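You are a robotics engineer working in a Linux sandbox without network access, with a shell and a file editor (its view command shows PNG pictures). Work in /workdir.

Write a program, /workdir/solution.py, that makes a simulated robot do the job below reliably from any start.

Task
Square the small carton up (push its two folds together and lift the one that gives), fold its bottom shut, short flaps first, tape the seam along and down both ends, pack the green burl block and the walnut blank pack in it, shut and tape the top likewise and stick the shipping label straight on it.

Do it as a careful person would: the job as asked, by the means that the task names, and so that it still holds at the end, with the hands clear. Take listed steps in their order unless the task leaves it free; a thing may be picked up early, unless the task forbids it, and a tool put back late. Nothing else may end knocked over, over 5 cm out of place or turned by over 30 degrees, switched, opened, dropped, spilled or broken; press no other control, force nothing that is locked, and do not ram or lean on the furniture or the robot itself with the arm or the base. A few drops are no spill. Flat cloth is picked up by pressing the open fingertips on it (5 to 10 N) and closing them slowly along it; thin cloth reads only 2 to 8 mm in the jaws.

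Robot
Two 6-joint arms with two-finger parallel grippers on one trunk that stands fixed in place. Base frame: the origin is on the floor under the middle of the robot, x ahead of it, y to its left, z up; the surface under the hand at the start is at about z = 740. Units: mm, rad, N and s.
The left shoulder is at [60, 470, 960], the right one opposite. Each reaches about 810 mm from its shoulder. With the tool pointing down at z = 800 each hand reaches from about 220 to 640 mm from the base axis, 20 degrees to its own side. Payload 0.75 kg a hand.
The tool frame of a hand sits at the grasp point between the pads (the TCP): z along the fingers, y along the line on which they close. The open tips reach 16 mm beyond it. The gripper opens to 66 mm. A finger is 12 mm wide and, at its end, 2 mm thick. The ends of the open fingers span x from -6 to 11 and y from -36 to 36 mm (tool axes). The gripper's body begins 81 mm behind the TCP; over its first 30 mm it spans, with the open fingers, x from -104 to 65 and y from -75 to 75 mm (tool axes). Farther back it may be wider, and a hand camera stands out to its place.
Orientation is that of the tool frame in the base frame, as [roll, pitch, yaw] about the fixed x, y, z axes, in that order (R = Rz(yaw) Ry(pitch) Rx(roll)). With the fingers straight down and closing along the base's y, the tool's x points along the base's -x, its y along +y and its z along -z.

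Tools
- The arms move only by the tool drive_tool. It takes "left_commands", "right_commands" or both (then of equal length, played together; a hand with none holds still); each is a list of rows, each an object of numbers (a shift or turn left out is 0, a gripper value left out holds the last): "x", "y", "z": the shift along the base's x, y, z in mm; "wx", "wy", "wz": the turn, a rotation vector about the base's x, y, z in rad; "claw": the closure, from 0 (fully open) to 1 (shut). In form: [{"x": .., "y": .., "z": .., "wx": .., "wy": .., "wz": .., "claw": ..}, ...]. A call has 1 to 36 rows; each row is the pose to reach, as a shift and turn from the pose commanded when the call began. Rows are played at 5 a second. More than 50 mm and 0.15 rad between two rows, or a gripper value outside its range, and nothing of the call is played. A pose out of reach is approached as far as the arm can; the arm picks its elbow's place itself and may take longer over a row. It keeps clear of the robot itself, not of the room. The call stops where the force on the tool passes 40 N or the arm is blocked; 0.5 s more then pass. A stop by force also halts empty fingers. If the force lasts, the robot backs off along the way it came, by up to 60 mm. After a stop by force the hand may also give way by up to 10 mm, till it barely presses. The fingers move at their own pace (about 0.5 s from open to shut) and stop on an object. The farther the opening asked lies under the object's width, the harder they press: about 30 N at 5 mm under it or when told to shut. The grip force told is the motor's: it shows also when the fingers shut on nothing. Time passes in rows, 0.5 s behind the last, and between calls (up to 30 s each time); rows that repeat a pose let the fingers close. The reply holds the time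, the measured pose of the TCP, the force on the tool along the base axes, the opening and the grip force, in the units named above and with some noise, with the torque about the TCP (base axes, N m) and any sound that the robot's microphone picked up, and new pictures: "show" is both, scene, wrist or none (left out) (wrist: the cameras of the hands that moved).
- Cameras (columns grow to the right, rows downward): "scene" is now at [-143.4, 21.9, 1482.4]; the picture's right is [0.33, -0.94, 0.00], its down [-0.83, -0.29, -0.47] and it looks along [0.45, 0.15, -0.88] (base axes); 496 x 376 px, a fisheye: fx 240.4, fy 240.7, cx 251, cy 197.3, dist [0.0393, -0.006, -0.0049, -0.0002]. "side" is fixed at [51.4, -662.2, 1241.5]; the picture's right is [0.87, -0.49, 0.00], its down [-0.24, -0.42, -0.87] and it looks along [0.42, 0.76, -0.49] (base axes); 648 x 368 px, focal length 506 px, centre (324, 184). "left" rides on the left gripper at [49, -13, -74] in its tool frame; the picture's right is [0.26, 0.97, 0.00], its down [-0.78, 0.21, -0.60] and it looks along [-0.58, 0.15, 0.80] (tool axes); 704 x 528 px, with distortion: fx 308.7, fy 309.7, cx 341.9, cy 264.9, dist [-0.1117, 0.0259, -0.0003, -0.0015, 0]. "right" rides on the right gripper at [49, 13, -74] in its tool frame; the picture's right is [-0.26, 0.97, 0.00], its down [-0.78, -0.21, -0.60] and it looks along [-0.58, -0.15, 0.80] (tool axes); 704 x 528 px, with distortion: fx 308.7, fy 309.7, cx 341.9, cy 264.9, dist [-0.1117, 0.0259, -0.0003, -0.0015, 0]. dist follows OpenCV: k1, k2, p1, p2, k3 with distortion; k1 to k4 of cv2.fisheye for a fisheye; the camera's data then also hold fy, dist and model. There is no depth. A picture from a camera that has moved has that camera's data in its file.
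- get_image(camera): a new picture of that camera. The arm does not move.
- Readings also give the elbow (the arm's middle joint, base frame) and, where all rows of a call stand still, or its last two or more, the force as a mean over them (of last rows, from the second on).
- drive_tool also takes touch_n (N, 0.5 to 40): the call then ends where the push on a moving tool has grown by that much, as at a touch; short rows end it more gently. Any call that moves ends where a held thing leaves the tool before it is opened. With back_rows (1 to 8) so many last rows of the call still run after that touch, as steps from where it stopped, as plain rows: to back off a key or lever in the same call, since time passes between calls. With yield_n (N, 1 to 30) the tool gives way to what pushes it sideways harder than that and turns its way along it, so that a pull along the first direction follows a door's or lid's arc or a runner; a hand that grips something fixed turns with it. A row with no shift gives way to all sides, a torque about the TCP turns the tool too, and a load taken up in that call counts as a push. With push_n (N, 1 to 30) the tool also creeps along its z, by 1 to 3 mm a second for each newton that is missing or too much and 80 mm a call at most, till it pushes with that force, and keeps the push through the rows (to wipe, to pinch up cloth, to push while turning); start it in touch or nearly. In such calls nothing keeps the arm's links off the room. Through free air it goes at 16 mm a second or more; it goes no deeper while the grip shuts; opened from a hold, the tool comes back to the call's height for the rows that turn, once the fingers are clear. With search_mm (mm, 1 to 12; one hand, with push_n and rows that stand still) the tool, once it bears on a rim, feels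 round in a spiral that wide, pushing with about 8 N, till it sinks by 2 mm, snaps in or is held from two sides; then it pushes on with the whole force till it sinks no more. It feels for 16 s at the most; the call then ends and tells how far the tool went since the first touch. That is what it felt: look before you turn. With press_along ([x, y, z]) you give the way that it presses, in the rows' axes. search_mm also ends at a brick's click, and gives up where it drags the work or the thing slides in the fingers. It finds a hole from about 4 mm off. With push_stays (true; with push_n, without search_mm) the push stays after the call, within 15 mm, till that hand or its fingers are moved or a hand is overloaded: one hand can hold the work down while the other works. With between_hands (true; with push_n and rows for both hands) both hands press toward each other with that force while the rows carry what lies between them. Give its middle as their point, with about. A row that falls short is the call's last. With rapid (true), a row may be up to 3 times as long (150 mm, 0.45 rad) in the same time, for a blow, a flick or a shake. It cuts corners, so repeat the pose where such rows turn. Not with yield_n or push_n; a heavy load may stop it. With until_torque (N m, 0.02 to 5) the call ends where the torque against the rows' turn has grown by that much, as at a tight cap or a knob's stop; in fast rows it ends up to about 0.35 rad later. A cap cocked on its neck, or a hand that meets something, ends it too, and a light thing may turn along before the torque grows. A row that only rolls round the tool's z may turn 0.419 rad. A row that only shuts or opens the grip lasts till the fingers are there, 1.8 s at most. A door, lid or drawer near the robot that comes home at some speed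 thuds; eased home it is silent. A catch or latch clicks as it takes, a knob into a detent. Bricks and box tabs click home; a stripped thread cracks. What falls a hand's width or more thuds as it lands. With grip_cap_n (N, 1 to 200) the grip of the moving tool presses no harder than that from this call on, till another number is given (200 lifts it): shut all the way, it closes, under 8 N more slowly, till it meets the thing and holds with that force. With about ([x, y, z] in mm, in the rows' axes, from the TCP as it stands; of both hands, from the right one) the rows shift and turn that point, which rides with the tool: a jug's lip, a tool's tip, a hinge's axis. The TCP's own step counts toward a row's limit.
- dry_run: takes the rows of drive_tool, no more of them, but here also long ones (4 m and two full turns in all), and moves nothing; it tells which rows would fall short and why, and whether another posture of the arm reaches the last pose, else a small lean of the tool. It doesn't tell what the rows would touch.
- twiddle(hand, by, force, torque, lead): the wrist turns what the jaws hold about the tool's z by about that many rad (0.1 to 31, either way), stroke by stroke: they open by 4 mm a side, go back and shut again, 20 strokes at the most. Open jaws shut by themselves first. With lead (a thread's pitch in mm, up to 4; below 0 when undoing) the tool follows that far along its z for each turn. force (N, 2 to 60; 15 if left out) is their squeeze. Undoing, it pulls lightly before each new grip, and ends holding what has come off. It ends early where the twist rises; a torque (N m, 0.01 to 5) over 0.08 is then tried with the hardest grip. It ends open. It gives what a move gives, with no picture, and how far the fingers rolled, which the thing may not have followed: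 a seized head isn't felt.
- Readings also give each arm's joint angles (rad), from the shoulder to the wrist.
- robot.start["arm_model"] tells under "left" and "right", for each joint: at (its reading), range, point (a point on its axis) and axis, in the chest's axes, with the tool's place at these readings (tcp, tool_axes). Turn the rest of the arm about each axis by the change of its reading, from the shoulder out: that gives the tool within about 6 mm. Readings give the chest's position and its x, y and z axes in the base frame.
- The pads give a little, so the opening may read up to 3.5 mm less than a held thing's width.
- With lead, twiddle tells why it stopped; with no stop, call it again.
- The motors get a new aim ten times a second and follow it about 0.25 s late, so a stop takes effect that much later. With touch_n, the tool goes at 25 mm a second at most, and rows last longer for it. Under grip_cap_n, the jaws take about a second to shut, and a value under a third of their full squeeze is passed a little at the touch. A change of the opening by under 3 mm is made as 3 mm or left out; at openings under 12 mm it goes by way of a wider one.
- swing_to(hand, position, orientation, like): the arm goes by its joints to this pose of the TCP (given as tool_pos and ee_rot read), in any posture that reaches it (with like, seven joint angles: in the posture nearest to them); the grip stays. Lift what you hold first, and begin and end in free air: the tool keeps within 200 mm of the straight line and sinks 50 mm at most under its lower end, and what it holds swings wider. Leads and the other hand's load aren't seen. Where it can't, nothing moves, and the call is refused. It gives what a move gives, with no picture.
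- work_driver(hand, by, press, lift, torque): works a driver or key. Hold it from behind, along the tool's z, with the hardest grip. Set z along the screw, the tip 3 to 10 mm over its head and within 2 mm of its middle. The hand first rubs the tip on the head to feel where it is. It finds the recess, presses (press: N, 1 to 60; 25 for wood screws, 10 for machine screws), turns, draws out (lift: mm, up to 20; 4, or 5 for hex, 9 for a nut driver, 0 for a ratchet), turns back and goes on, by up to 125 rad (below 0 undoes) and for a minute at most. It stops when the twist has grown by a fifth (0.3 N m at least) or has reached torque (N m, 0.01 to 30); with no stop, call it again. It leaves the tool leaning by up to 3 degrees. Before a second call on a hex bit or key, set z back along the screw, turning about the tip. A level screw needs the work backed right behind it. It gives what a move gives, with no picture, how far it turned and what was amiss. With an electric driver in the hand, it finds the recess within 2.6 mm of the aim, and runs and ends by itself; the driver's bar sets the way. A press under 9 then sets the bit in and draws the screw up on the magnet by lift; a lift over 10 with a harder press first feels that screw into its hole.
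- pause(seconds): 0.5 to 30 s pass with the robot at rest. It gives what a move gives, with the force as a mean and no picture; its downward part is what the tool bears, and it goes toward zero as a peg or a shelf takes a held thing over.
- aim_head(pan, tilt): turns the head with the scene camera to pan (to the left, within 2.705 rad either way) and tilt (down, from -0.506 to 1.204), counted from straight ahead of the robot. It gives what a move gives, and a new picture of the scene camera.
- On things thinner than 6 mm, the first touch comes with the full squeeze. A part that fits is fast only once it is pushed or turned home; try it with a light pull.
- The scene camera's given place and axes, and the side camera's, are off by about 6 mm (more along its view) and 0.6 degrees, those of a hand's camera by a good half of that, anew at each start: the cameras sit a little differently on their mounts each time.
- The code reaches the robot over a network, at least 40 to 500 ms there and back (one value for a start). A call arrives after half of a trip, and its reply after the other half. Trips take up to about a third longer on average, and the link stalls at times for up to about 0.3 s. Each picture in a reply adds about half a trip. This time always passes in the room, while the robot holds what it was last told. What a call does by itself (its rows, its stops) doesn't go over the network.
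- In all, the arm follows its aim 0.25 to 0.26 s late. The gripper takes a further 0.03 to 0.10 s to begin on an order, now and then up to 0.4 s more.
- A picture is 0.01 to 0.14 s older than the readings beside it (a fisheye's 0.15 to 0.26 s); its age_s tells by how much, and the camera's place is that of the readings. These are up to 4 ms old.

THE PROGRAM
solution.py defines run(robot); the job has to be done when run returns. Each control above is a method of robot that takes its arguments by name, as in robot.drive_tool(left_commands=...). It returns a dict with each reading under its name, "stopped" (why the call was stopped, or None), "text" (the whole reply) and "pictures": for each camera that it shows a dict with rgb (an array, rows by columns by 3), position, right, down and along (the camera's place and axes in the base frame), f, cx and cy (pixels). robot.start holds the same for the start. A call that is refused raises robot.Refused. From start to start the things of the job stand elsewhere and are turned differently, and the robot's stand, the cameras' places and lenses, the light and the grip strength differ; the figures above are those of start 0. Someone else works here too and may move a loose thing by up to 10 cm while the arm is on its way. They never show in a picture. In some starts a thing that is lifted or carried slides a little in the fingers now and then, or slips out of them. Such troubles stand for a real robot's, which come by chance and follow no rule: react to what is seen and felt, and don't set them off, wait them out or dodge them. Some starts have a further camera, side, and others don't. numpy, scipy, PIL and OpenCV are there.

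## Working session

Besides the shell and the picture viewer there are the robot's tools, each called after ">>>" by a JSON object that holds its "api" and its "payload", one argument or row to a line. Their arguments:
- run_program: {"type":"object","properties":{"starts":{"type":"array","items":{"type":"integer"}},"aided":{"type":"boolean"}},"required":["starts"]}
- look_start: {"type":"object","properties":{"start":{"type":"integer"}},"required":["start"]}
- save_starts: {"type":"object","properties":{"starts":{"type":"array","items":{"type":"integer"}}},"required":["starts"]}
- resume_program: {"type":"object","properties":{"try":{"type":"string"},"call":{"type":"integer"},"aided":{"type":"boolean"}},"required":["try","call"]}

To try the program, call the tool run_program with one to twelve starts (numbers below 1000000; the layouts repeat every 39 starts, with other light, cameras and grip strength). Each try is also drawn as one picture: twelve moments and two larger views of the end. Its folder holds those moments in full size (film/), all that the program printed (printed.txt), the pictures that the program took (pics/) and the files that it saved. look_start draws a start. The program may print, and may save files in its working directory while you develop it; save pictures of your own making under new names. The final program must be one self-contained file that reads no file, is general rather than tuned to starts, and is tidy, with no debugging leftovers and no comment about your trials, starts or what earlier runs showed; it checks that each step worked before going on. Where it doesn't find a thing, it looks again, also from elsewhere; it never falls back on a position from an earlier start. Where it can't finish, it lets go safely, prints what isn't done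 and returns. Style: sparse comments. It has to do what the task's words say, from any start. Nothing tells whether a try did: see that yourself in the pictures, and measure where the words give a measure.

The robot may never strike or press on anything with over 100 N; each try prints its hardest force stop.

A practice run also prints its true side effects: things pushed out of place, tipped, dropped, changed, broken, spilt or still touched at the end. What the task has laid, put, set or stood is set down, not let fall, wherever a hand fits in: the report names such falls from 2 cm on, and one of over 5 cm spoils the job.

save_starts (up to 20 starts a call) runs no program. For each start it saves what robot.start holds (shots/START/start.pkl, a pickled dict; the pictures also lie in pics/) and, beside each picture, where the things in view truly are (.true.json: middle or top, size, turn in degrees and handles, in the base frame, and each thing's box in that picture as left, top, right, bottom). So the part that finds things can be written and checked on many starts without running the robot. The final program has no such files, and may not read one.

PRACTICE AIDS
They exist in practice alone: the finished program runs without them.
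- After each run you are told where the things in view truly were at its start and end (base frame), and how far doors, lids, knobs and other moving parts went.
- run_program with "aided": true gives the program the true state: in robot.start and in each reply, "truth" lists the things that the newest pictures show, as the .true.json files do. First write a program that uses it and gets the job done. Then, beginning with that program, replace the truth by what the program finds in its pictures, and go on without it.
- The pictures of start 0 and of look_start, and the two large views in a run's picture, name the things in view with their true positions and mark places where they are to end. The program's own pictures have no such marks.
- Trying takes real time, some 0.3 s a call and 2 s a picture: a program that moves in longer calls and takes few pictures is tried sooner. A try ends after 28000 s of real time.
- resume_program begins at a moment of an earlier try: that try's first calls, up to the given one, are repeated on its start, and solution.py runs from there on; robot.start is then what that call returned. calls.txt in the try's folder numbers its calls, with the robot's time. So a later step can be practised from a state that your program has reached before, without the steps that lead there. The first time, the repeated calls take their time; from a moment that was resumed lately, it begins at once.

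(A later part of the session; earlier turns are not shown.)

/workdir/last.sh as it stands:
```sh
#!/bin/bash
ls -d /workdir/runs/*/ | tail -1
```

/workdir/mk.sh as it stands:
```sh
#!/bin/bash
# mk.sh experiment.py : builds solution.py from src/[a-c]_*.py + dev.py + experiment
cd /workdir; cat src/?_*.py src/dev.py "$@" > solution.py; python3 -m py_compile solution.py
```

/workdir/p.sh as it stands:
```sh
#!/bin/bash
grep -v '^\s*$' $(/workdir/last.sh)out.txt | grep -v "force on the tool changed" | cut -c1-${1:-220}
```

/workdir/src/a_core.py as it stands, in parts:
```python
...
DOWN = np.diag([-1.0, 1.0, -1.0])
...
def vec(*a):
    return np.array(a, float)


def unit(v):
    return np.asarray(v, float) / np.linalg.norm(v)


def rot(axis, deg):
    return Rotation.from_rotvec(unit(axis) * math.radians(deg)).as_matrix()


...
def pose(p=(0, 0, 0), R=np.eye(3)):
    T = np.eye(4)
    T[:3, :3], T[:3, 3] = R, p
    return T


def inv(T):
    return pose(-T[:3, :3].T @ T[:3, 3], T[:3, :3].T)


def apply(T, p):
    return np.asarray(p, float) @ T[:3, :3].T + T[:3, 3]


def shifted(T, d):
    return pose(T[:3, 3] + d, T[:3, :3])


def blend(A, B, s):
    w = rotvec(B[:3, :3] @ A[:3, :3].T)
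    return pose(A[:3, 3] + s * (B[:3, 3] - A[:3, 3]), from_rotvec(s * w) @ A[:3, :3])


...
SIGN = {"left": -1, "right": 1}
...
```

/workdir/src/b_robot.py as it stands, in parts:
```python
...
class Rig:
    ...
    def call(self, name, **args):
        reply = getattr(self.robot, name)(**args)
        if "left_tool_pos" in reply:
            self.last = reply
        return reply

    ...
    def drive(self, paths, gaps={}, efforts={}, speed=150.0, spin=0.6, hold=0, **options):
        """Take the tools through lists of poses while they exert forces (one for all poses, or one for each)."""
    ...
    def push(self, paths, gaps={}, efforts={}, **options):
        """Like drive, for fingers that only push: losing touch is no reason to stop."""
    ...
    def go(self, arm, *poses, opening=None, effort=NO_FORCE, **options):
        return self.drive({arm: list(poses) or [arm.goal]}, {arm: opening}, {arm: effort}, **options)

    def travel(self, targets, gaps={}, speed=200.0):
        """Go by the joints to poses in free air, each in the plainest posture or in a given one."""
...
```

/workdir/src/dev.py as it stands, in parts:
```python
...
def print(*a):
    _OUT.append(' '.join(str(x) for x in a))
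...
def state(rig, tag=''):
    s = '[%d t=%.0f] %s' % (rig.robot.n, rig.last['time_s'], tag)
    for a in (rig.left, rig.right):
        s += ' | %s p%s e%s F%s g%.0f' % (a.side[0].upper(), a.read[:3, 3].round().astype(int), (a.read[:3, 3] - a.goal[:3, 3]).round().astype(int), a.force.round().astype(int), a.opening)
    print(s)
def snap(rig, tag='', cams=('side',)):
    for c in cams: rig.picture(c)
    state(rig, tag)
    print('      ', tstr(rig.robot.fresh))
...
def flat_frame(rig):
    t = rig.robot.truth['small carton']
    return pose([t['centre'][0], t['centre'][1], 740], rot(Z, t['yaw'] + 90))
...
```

```bash
cd /workdir
cat > src/e_moves.py <<'E'


TABLE = 740.0
LONG, SHORT, DEEP, FLAP, CARD = 220.0, 150.0, 101.0, 76.0, 3.6


def tilted(side, tilt, turn=0):
    """Fingers leaning in from the arm's own side. Turn 0 closes along y, 90 has the camera outside, -90 inside."""
    s = SIGN[side]
    return rot(X, s * tilt) @ rot(Z, s * turn) @ DOWN


def tip(p, R, offset=(0, 0, 16)):
    return pose(np.asarray(p, float) - R @ np.asarray(offset, float), R)


def drag(rig, C, D):
    """Slide the flat carton from the pose C to D under both hands."""
    L, R = rig.left, rig.right
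    spots = {L: tip((0, 40, 10), tilted("left", 30, -90)), R: tip((0, -170, 12), tilted("right", 20, 90))}
    rig.travel({a: shifted(C @ T, Z * 120) for a, T in spots.items()}, {L: 40, R: 40})
    rig.drive({a: [shifted(C @ T, Z * 12)] for a, T in spots.items()})
    rig.push({a: [C @ T] for a, T in spots.items()}, efforts={L: -7 * Z, R: -7 * Z}, speed=40)
    way = [blend(C, D, s) for s in np.linspace(0, 1, 6)[1:]]
    pull = unit(D[:3, 3] - C[:3, 3] + 1e-6) * 4
    rig.push({a: [W @ T for W in way] for a, T in spots.items()}, efforts={L: pull - 7 * Z, R: pull - 7 * Z}, speed=80, spin=0.4)
    rig.push({a: [shifted(D @ T, Z * 70)] for a, T in spots.items()})


def fold_at(deg):
    """The right fold in the flat carton's frame when the walls stand at deg, and the way from it to the left fold."""
    a = math.radians(deg)
    p = vec(0, -LONG / 2 - SHORT * math.cos(a), CARD + SHORT * math.sin(a))
    return p, unit(vec(0, LONG / 2, CARD) - p)


def crack_open(rig, C, effort=30):
    """Push the folds together and lift the right one. Returns the left hand's poses as a stop, or None if it slipped."""
    L, R = rig.left, rig.right
    ey, edges = C[:3, 1], {L: vec(3.5, 0, 16), R: vec(-3.5, 0, 16)}

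    def left(y, z, tilt=26):
        return C @ tip((0, y, z), tilted("left", tilt, -90), edges[L])

    def right(y, z, tilt=17):
        return C @ tip((0, y, z), tilted("right", tilt, 90), edges[R])

    def places():
        return [apply(inv(C), apply(a.read, edges[a])) for a in (L, R)]

    rig.travel({L: left(122, 90), R: right(-277, 90)}, {L: 40, R: 40})
    rig.drive({L: [left(122, 12)], R: [right(-277, 12)]})
    for a in (L, R):
        rig.go(a, shifted(a.goal, -25 * Z), touch_n=4)
    rig.push({L: [L.goal], R: [R.goal]}, efforts={L: -12 * Z, R: -4 * Z})
    l, r = places()
    rig.push({R: [right(-240, r[2])]}, efforts={R: 4 * ey - 3 * Z}, speed=30)
    l[1], r[1] = (p[1] for p in places())
    rig.push({L: [left(*l[1:])], R: [right(*r[1:])]}, efforts={L: -effort * ey - 14 * Z, R: effort * ey - 3 * Z}, speed=25)
    state(rig, 'pressed')
    if L.force @ ey < 10 or R.force @ ey > -10:
        return None
    angles = [8, 14, 22, 32, 42, 50]
    forces = [effort, effort, 24, 20, 18, 18]
    start = fold_at(2)[0]
    arc = {t: right(*(r + fold_at(t)[0] - start)[1:], 17 - 0.3 * t) for t in angles}
    rig.push({L: [left(*l[1:])] * 6, R: list(arc.values())},
             efforts={L: [-f * ey - 12 * Z for f in forces], R: [f * C[:3, :3] @ fold_at(t)[1] for t, f in zip(angles, forces)]}, speed=45)
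    snap(rig, 'arc', ('scene',))
    rig.push({L: [left(*l[1:])] * 3, R: [arc[32], arc[22], arc[14]]}, efforts={L: [-f * ey - 10 * Z for f in (10, 6, 3)], R: [f * ey for f in (10, 6, 0)]}, speed=80)
    rig.push({L: [left(*l[1:], 42)], R: [shifted(arc[14], -35 * ey)]}, efforts={L: -10 * Z})
    return left(*l[1:], 42), l[1] - LONG / 2


def fork(C, p):
    return C @ tip(p, tilted("right", 40), (0, -6, 8))


def raise_walls(rig, C, stop):
    L, R = rig.left, rig.right
    ey = C[:3, 1]
    rig.go(R, shifted(R.goal, 40 * Z))
    rig.travel({R: fork(C, (0, -305, 70))}, {R: 30})
    rig.go(R, fork(C, fold_at(12)[0] + vec(0, -35, 4)))
    angles = [12, 12, 20, 30, 45, 60, 75, 88]
    forces = [0, 13, 14, 14, 14, 12, 10, 10]
    rig.push({L: [stop] * 8, R: [fork(C, fold_at(t)[0] + 4 * Z) for t in angles]},
             efforts={L: [-f * ey - 10 * Z for f in forces], R: [f * C[:3, :3] @ fold_at(t)[1] for t, f in zip(angles, forces)]}, speed=70)
    snap(rig, 'up', ('scene',))
    rig.push({R: [fork(C, fold_at(93)[0] + 4 * Z)]}, efforts={R: 5 * ey - 18 * Z}, speed=40)
    snap(rig, 'down', ('scene',))
    rig.push({L: [stop, shifted(stop, 25 * ey + 6 * Z), shifted(stop, 50 * ey + 70 * Z), shifted(stop, 190 * ey + 170 * Z)]})
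    snap(rig, 'left out', ('scene',))


def overbend(rig, C, angle):
    R, ey = rig.right, C[:3, 1]
    angles = np.linspace(100, angle, 5)
    rig.push({R: [fork(C, fold_at(t)[0] + 4 * Z) for t in angles]}, efforts={R: [4 * ey - np.interp(t, (100, 120), (15, 10)) * Z for t in angles]}, speed=60, hold=3)
    snap(rig, 'over', ('scene',))
    rig.push({R: [fork(C, fold_at(t)[0] + 4 * Z) for t in np.linspace(angle, 85, 5)[1:]] + [fork(C, fold_at(85)[0] + vec(0, -40, 50))]}, speed=80)
E
cat > ex/h2.py <<'E'
def experiment(rig):
    L, R = rig.left, rig.right
    rig.call('aim_head', pan=-0.2, tilt=0.95)
    drag(rig, flat_frame(rig), pose([345, -80, 740]))
    snap(rig, 'dragged', ('scene',))
    C = flat_frame(rig)
    out = crack_open(rig, C)
    snap(rig, 'cracked', ('scene',))
    if out is None: return
    stop, dy = out
    print('dy', dy)
    C = C @ pose((0, dy, 0))
    raise_walls(rig, C, stop)
    overbend(rig, C, 130)
    snap(rig, 'rest', ('scene', 'side'))
    rig.call('pause', seconds=15); snap(rig, 'later', ('scene',))
E
./mk.sh ex/h2.py
```

```text
(no output)
```

>>> {"api": "run_program", "payload": {
  "starts": [32],
  "aided": true
}}

```text
start 32: the program ran to its end; ended at 77 s after 35 calls; force stops 2, the hardest at 50 N; side effects: none; picture: runs/035_start32/film.png
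truly, at the start (base frame, mm): small carton middle [417.0, -20.0, 742.0], turned -84.0 degrees; green burl block middle [390.0, 190.0, 757.0], turned -5.0 degrees; small carton inside top [373.0, -24.0, 818.0], turned -84.0 degrees; walnut blank pack middle [404.0, 340.0, 751.0], turned 96.0 degrees; shipping label middle [584.0, 305.0, 815.0], turned -118.0 degrees; small carton front bottom flap middle [329.0, -29.0, 742.0], turned to 0.0 degrees (shut 90.0, open 0.0); small carton left bottom flap middle [329.0, 6.0, 748.0], turned to 0.0 degrees (shut 90.0, open 0.0); small carton back bottom flap middle [345.0, -178.0, 751.0], turned to 0.0 degrees (shut 90.0, open 0.0); small carton left wall middle [413.0, 15.0, 748.0], turned to 2.0 degrees (shut 90.0, open 0.0); maple pen blank middle [397.0, 465.0, 785.0], turned -90.0 degrees; small carton back wall middle [433.0, -169.0, 751.0], turned to 178.0 degrees (shut 90.0, open 0.0); maple pen blank middle [397.0, 510.0, 785.0], turned -90.0 degrees; label feeder middle [607.0, 292.0, 777.0], turned -118.0 degrees; blue sealing ring middle [331.0, 481.0, 767.0], turned -90.0 degrees; small carton left top flap middle [498.0, 24.0, 748.0], turned to 0.0 degrees (shut 90.0, open 0.0); small carton front top flap middle [505.0, -10.0, 742.0], turned to 0.0 degrees (shut 90.0, open 0.0)
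truly, at the end (base frame, mm): small carton middle [362.0, -36.0, 742.0], turned -89.0 degrees; green burl block middle [397.0, 195.0, 757.0], turned -4.0 degrees; small carton inside top [318.0, -36.0, 818.0], turned -89.0 degrees; walnut blank pack middle [404.0, 340.0, 751.0], turned 96.0 degrees; shipping label middle [584.0, 305.0, 815.0], turned -118.0 degrees; small carton back wall middle [364.0, -177.0, 795.0], turned to 160.9 degrees (shut 90.0, open 0.0); small carton back top flap middle [453.0, -176.0, 795.0], turned to 0.0 degrees (shut 90.0, open 0.0); small carton right wall middle [365.0, -217.0, 766.0], turned to 19.1 degrees (shut 90.0, open 0.0); small carton back bottom flap middle [276.0, -179.0, 795.0], turned to 0.0 degrees (shut 90.0, open 0.0); small carton right bottom flap middle [280.0, -218.0, 766.0], turned to 0.0 degrees (shut 90.0, open 0.0); maple pen blank middle [397.0, 465.0, 785.0], turned -90.0 degrees; blue sealing ring middle [331.0, 481.0, 767.0], turned -90.0 degrees; red tape gun middle [506.0, -392.0, 769.0], turned 30.0 degrees; small carton left wall middle [362.0, 4.0, 770.0], turned to 19.1 degrees (shut 90.0, open 0.0); small carton front top flap middle [451.0, -34.0, 742.0], turned to 0.0 degrees (shut 90.0, open 0.0); small carton front bottom flap middle [274.0, -37.0, 742.0], turned to 0.1 degrees (shut 90.0, open 0.0)
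truly, parts that move: small carton front bottom flap turns from 90 (shut) to 0 (open) degrees: 0 at the start, 0 to 0.2 on the way, 0.1 at the end; small carton left bottom flap turns from 90 (shut) to 0 (open) degrees: 0 at the start, 0 to 0 on the way, 0 at the end; small carton back bottom flap turns from 90 (shut) to 0 (open) degrees: 0 at the start, 0 to 0 on the way, 0 at the end; small carton left wall turns from 90 (shut) to 0 (open) degrees: 2 at the start, 2 to 59.9 on the way, 19.1 at the end; small carton back wall turns from 90 (shut) to 0 (open) degrees: 178 at the start, 120.1 to 178 on the way, 160.9 at the end; small carton left top flap turns from 90 (shut) to 0 (open) degrees: 0 at the start, 0 to 0 on the way, 0 at the end; small carton front top flap turns from 90 (shut) to 0 (open) degrees: 0 at the start, 0 to 0 on the way, 0 at the end; small carton back top flap turns from 90 (shut) to 0 (open) degrees: 0 at the start, 0 to 0 on the way, 0 at the end
```

```bash
cd /workdir && ./p.sh | cut -c1-200
```

```text
[7 t=13] dragged | L p[340 -32 829] e[-5  0 -5] F[ 0  1 -1] g40 | R p[ 345 -256  846] e[ 0 -1  9] F[ 0  0 -1] g40
       carton[359, -73, 742] y-88 t0; gun[506, -392, 769] y30 t0; label[584, 305, 815] y-118 t0; lw=2.0
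[14 t=27] pressed | L p[356  64 753] e[2 3 0] F[ 2 26 11] g40 | R p[ 371 -324  761] e[3 4 0] F[  2 -26  -1] g40
[16 t=31] arc | L p[355  64 753] e[1 2 0] F[ 3 11  4] g40 | R p[ 368 -258  882] e[ 2 12 10] F[ 0 -9  7] g40
       Kw=120.1 carton[361, -61, 743] y-88 t1; fbf=0.1 lw=59.9
  [18] STOPPED stopped in row 3 (left hand): the force on the tool passed its limit at 50 N (the readings are 
[19 t=35] cracked | L p[354  66 765] e[0 0 0] F[-1  2  0] g40 | R p[ 371 -350  796] e[0 0 0] F[0 0 0] g40
       Kw=161.1 carton[362, -61, 742] y-88 t0; fbf=0.1 lw=18.9
dy 14.515553423108827
  [23] STOPPED stopped in row 5 (left hand): the force on the tool passed its limit at 47 N (the readings are 
[24 t=43] up | L p[363  60 774] e[0 0 0] F[0 1 4] g40 | R p[ 374 -321  792] e[0 0 0] F[0 1 0] g30
       Kw=161.2 carton[362, -41, 742] y-89 t0; fbf=0.1 lw=18.8
[26 t=49] down | L p[363  60 774] e[0 0 0] F[-1  0  4] g40 | R p[ 354 -165  888] e[ -8  -4 -19] F[-1 -1 -1] g30
       Kw=160.9 carton[362, -36, 742] y-89 t0; fbf=0.1 lw=19.1
[28 t=53] left out | L p[353 252 929] e[ 5 -3  9] F[2 0 0] g40 | R p[ 354 -165  889] e[ -8  -3 -19] F[-1 -1 -2] g30
       Kw=160.9 carton[362, -36, 742] y-89 t0; fbf=0.1 lw=19.1
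[30 t=56] over | L p[352 252 929] e[ 5 -3  9] F[ 2 -1 -1] g40 | R p[354 -75 861] e[ -5  -2 -11] F[-2 -1  0] g30
       Kw=160.9 carton[362, -36, 742] y-89 t0; fbf=0.1 lw=19.1
[33 t=60] rest | L p[352 252 929] e[ 5 -3  9] F[ 2  0 -1] g40 | R p[ 366 -222  954] e[2 0 1] F[-1  0 -2] g30
       Kw=160.9 carton[362, -36, 742] y-89 t0; fbf=0.1 lw=19.1
[35 t=77] later | L p[352 252 929] e[ 5 -3  9] F[ 2 -1 -1] g40 | R p[ 367 -223  955] e[ 3 -1  2] F[ 0  0 -2] g30
       Kw=160.9 carton[362, -36, 742] y-89 t0; fbf=0.1 lw=19.1
```

```bash
cd /workdir; ls; ls src ex; wc -l src/*
```

```text
__pycache__
an1.py
an2.py
an3.py
cal_free.pkl
cal_load.pkl
ex
k1.py
last.sh
lg.py
lib.py
mk.sh
mont.py
p.sh
pics
runs
shots
solution.py
src
start0
tab.py
v
ex:
drag.py
e1.py
e2.py
e3.py
e4.py
e5.py
e6.py
e7.py
e8.py
e9.py
erect0.py
f1.py
f2.py
f3.py
f4.py
f5.py
f6.py
f7.py
f8.py
g1.py
g2.py
g3.py
gunlib.py
h1.py
h2.py

src:
a_core.py
b_robot.py
dev.py
e_moves.py
  185 src/a_core.py
  170 src/b_robot.py
   98 src/dev.py
  101 src/e_moves.py
  554 total
```

```bash
cd /workdir; cat src/a_core.py src/b_robot.py
```

```text
import math

import cv2
import numpy as np
from scipy import ndimage
from scipy.optimize import least_squares
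from scipy.spatial.transform import Rotation

X, Y, Z = np.eye(3)
DOWN = np.diag([-1.0, 1.0, -1.0])


class Failed(Exception):
    pass


def vec(*a):
    return np.array(a, float)


def unit(v):
    return np.asarray(v, float) / np.linalg.norm(v)


def rot(axis, deg):
    return Rotation.from_rotvec(unit(axis) * math.radians(deg)).as_matrix()


def rotvec(R):
    return Rotation.from_matrix(R).as_rotvec()


def from_rotvec(w):
    return Rotation.from_rotvec(w).as_matrix()


def pose(p=(0, 0, 0), R=np.eye(3)):
    T = np.eye(4)
    T[:3, :3], T[:3, 3] = R, p
    return T


def inv(T):
    return pose(-T[:3, :3].T @ T[:3, 3], T[:3, :3].T)


def apply(T, p):
    return np.asarray(p, float) @ T[:3, :3].T + T[:3, 3]


def shifted(T, d):
    return pose(T[:3, 3] + d, T[:3, :3])


def blend(A, B, s):
    w = rotvec(B[:3, :3] @ A[:3, :3].T)
    return pose(A[:3, 3] + s * (B[:3, 3] - A[:3, 3]), from_rotvec(s * w) @ A[:3, :3])


def gap(A, B):
    return np.linalg.norm(B[:3, 3] - A[:3, 3]), np.linalg.norm(rotvec(B[:3, :3] @ A[:3, :3].T))


def aim(z, x):
    """Tool axes with the fingers along z and the camera's side as near to x as can be."""
    z = unit(z)
    y = unit(np.cross(z, x))
    return np.column_stack([np.cross(y, z), y, z])


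def ry(a):
    c, s = math.cos(a), math.sin(a)
    return np.array([[c, 0, s], [0, 1, 0], [-s, 0, c]])


def rz(a):
    c, s = math.cos(a), math.sin(a)
    return np.array([[c, -s, 0], [s, c, 0], [0, 0, 1]])


UPPER, CRANK, FORE, HAND = 305.9, 0.196, 300.0, 199.8
Q_LOW = vec(-3.05, -1.81, 0.035, -3.05, -1.83, -3.05)
Q_HIGH = vec(3.05, 1.22, 3.10, 3.05, 2.19, 3.05)
SIGN = {"left": -1, "right": 1}


def shoulder(side):
    return vec(60, -470 * SIGN[side], 960)


def forward(side, q, joints=False):
    s = SIGN[side]
    R = rz(s * q[0])
    elbow = shoulder(side) + R @ ry(q[1] + CRANK) @ Z * UPPER
    R = R @ ry(q[1] + q[2])
    wrist = elbow + R[:, 2] * FORE
    R = R @ rz(s * q[3]) @ ry(q[4]) @ rz(s * q[5])
    T = pose(wrist + R[:, 2] * HAND, R)
    return (T, elbow, wrist) if joints else T


def inverse(side, T):
    """The joint sets, elbow up, that put the tool at T, whatever the joints' ranges."""
    s = SIGN[side]
    w = T[:3, 3] - T[:3, 2] * HAND - shoulder(side)
    c = (w @ w - UPPER ** 2 - FORE ** 2) / (2 * UPPER * FORE)
    if abs(c) >= 1:
        return []
    bend = math.acos(c)
    waist = math.atan2(w[1], w[0])
    q1 = math.atan2(math.hypot(w[0], w[1]), w[2]) - math.atan2(FORE * math.sin(bend), UPPER + FORE * c) - CRANK
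    q2 = bend + CRANK
    M = (rz(waist) @ ry(q1 + q2)).T @ T[:3, :3]
    out = []
    for k in (1, -1):
        q3 = math.atan2(k * M[1, 2], k * M[0, 2])
        q5 = math.atan2(k * M[2, 1], -k * M[2, 0])
        out.append(vec(s * waist, q1, q2, s * q3, k * math.acos(np.clip(M[2, 2], -1, 1)), s * q5))
    return out


def nearest(side, T, q):
    """The joints that follow on from q when the tool goes to T."""
    sets = inverse(side, T)
    for p in sets:
        p[[3, 5]] = q[[3, 5]] + (p[[3, 5]] - q[[3, 5]] + math.pi) % (2 * math.pi) - math.pi
    return min(sets, key=lambda p: np.abs(p - q).sum()) if sets else None


def margin(q):
    return min((q - Q_LOW).min(), (Q_HIGH - q).min(), q[2] - CRANK - 0.15)


def posture(side, T):
    sets = [q for q in inverse(side, T) if margin(q) > 0]
    if not sets:
        raise Failed(f"the {side} hand can't reach {T[:3, 3].round()}")
    return min(sets, key=lambda q: abs(q[3]))


class Camera:
    def __init__(self, picture, T=None):
        self.rgb = picture["rgb"]
        self.T = pose(picture["position"], np.column_stack([picture[k] for k in ("right", "down", "along")]))
        u, _, vt = np.linalg.svd(self.T[:3, :3])
        self.T[:3, :3] = u @ vt
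        if T is not None:
            self.T = T
        self.K = np.array([[picture["f"], 0, picture["cx"]], [0, picture.get("fy", picture["f"]), picture["cy"]], [0, 0, 1.0]])
        self.fisheye = picture.get("model") == "fisheye"
        self.dist = np.array(picture.get("dist", np.zeros(5)), float)

    def pixels(self, p):
        """Pixels of points given in the camera's own frame."""
        z = np.maximum(p[..., 2], 1e-3)
        x, y = p[..., 0] / z, p[..., 1] / z
        r2 = x * x + y * y
        d = self.dist
        if self.fisheye:
            r = np.sqrt(r2) + 1e-9
            t = np.arctan(r)
            k = t * (1 + d[0] * t ** 2 + d[1] * t ** 4 + d[2] * t ** 6 + d[3] * t ** 8) / r
            u, v = x * k, y * k
        else:
            m = np.minimum(r2, 3.0)
            k = 1 + d[0] * m + d[1] * m ** 2 + d[4] * m ** 3
            u = x * k + 2 * d[2] * x * y + d[3] * (m + 2 * np.minimum(x * x, 3))
            v = y * k + d[2] * (m + 2 * np.minimum(y * y, 3)) + 2 * d[3] * x * y
        return np.stack([self.K[0, 0] * u + self.K[0, 2], self.K[1, 1] * v + self.K[1, 2]], -1)

    def project(self, p):
        return self.pixels(apply(inv(self.T), p))

    def rays(self, px):
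        px = np.asarray(px, float).reshape(-1, 1, 2)
        if self.fisheye:
            n = cv2.fisheye.undistortPoints(px, self.K, self.dist)
        else:
            n = cv2.undistortPointsIter(px, self.K, self.dist, None, None, (cv2.TERM_CRITERIA_COUNT, 20, 0))
        d = np.column_stack([n.reshape(-1, 2), np.ones(len(px))]) @ self.T[:3, :3].T
        return d / np.linalg.norm(d, axis=1, keepdims=True)

    def on_plane(self, px, point, normal=Z):
        d, o = self.rays(px), self.T[:3, 3]
        return o + d * (((point - o) @ normal) / (d @ normal))[:, None]


STIFFNESS = vec(90, 207, 225, 75, 140, 18)
SAG = vec(0, 10, 10.5, 0, 0, 0) / 1000
PLAY = vec(4.5, 6.5, 7, 5, 3.5, 4) / 1000
NO_FORCE = np.zeros(3)


def row(base, T, claw):
    d = T[:3, 3] - base[:3, 3]
    w = rotvec(T[:3, :3] @ base[:3, :3].T)
    out = dict(zip(("x", "y", "z", "wx", "wy", "wz"), map(float, (*d, *w))))
    if claw is not None:
        out["claw"] = float(claw)
    return out


def along_path(poses, p):
    """The pose on a path that lies nearest to the point p."""
    best = []
    for A, B in zip(poses, poses[1:]):
        d = B[:3, 3] - A[:3, 3]
        best.append(blend(A, B, np.clip((p - A[:3, 3]) @ d / max(d @ d, 1e-9), 0, 1)))
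    return min(best, key=lambda T: np.linalg.norm(T[:3, 3] - p))


class Arm:
    """goal is where the tool is meant to be; cmd is what the soft joints are told so that it gets there."""

    def __init__(self, rig, side):
        self.rig, self.side = rig, side
        self.cmd = self.goal = self.read
        self.effort, self.weight, self.trend = NO_FORCE, 0.0, np.zeros(6)

    @property
    def read(self):
        r = self.rig.last
        return pose(r[self.side + "_tool_pos"], Rotation.from_euler("xyz", r[self.side + "_ee_rot"]).as_matrix())

    @property
    def q(self):
        return np.delete(np.array(self.rig.last[self.side + "_joint angles"], float), 2)

    @property
    def opening(self):
        return self.rig.last[self.side + "_finger_gap"]

    @property
    def force(self):
        return np.array(self.rig.last[self.side + "_contact_force"], float)

    def command(self, q, effort, trend):
        load = effort + Z * self.weight
        p = forward(self.side, q)[:3, 3]
        torque = vec(*((forward(self.side, q + d)[:3, 3] - p) @ load * 10 for d in np.eye(6) * 1e-4)) if load.any() else 0
        return forward(self.side, q - SAG + PLAY * trend + torque / STIFFNESS)

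    def gave_up(self, cmd):
        """After lagging far behind, the robot drops its command; the motors' force tells whether it has."""
        felt = self.command(self.q, -self.force - Z * self.weight, 0)[:3, 3] - forward(self.side, self.q - SAG)[:3, 3]
        told = cmd[:3, 3] - self.read[:3, 3]
        return math.hypot(*told[:2]) > 18 and felt[:2] @ told[:2] < 0.35 * told[:2] @ told[:2]

    def commands(self, steps):
        q, out = nearest(self.side, self.goal, self.q), []
        q = self.q if q is None else q
        for T, effort in steps:
            new = nearest(self.side, T, q)
            if new is None or margin(new) < -0.05:
                raise Failed(f"the {self.side} hand can't reach {T[:3, 3].round()}")
            self.trend, q = np.clip(self.trend + (new - q) / 0.004, -1, 1), new
            out.append(self.command(q, effort, self.trend))
        return out


class Rig:
    def __init__(self, robot):
        self.robot, self.last = robot, robot.start
        self.left, self.right = Arm(self, "left"), Arm(self, "right")

    def call(self, name, **args):
        reply = getattr(self.robot, name)(**args)
        if "left_tool_pos" in reply:
            self.last = reply
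        return reply

    def play(self, commands, gaps, **options):
        """Send lists of commanded poses of equal length; returns why it was stopped, or None."""
        arms = list(commands)
        rows = {a: [] for a in arms}
        for i in range(len(commands[arms[0]])):
            at = {a: rows[a][-1] if rows[a] else a.cmd for a in arms}
            n = max(1, *(math.ceil(max(d / 49, w / 0.147)) for d, w in (gap(at[a], commands[a][i]) for a in arms)))
            for a in arms:
                rows[a] += [blend(at[a], commands[a][i], (k + 1) / n) for k in range(n)]
        total = len(rows[arms[0]])
        size = math.ceil(total / math.ceil(total / 36))
        claws = {a: 1 - g / 66 for a, g in gaps.items() if g is not None}
        for i in range(0, total, size):
            lists = {a.side + "_commands": [row(a.cmd, T, claws.get(a)) for T in rows[a][i:i + size]] for a in arms}
            reply = self.call("drive_tool", **lists, **options)
            stop = reply["stopped"] or ""
            for a in arms:
                played = [a.cmd] + rows[a][i:i + size]
                if "row's line" in stop:
                    a.cmd = along_path(played, a.read[:3, 3])
                elif stop or any(key.startswith(a.side + " hand") and "reach" in key for key in reply):
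                    a.cmd = a.read
                else:
                    a.cmd = a.read if a.gave_up(played[-1]) else played[-1]
            if stop:
                return stop

    def drive(self, paths, gaps={}, efforts={}, speed=150.0, spin=0.6, hold=0, **options):
        """Take the tools through lists of poses while they exert forces (one for all poses, or one for each)."""
        arms = list(paths)
        steps = {a: [] for a in arms}
        at = {a: (a.goal, a.effort) for a in arms}
        for i in range(len(paths[arms[0]])):
            to = {a: (paths[a][i], np.broadcast_to(efforts.get(a, NO_FORCE), (len(paths[a]), 3))[i]) for a in arms}
            n = 1
            for a in arms:
                d, w = gap(at[a][0], to[a][0])
                ramp = np.linalg.norm(to[a][1] - at[a][1]) / 4
                n = max(n, math.ceil(max(d / min(speed / 5, 40), w / min(spin / 5, 0.125), ramp) - 1e-6))
            for a in arms:
                steps[a] += [(blend(at[a][0], to[a][0], s), at[a][1] + s * (to[a][1] - at[a][1])) for s in np.arange(1, n + 1) / n]
            at = to
        commands = {a: a.commands(steps[a] + steps[a][-1:] * hold) for a in arms}
        stop = self.play(commands, gaps, **options)
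        for a in arms:
            a.goal, a.effort = (a.read, NO_FORCE) if stop else at[a]
        return stop

    def push(self, paths, gaps={}, efforts={}, **options):
        """Like drive, for fingers that only push: losing touch is no reason to stop."""
        for _ in range(4):
            stop = self.drive(paths, gaps, efforts, **options)
            if not stop or "left the tool" not in stop:
                return stop
            paths = {a: p[-1:] for a, p in paths.items()}
            efforts = {a: np.reshape(f, (-1, 3))[-1] for a, f in efforts.items()}

    def go(self, arm, *poses, opening=None, effort=NO_FORCE, **options):
        return self.drive({arm: list(poses) or [arm.goal]}, {arm: opening}, {arm: effort}, **options)

    def travel(self, targets, gaps={}, speed=200.0):
        """Go by the joints to poses in free air, each in the plainest posture or in a given one."""
        paths = {}
        for a, T in targets.items():
            start = nearest(a.side, a.goal, a.q)
            end = T if np.ndim(T) == 1 else posture(a.side, T)
            paths[a] = [forward(a.side, start + s * (end - start)) for s in np.linspace(0, 1, 9)[1:]]
        return self.drive(paths, gaps, speed=speed)

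    def swing(self, arm, T, like=None):
        q = nearest(arm.side, T, arm.q if like is None else like)
        if q is None:
            raise Failed(f"the {arm.side} hand can't reach {T[:3, 3].round()}")
        arm.trend = np.clip((q - arm.q) / 0.004, -1, 1)
        cmd = arm.command(q, NO_FORCE, arm.trend)
        reply = self.call("swing_to", hand=arm.side, position=[float(a) for a in cmd[:3, 3]],
                          orientation=[float(a) for a in Rotation.from_matrix(cmd[:3, :3]).as_euler("xyz")],
                          like=[float(a) for a in np.insert(q, 2, 0)])
        arm.cmd, arm.goal = (arm.read, arm.read) if reply["stopped"] else (cmd, T)
        arm.effort = NO_FORCE
        return reply["stopped"]

    def picture(self, name):
        return self.robot.get_image(camera=name)["pictures"][name]
```

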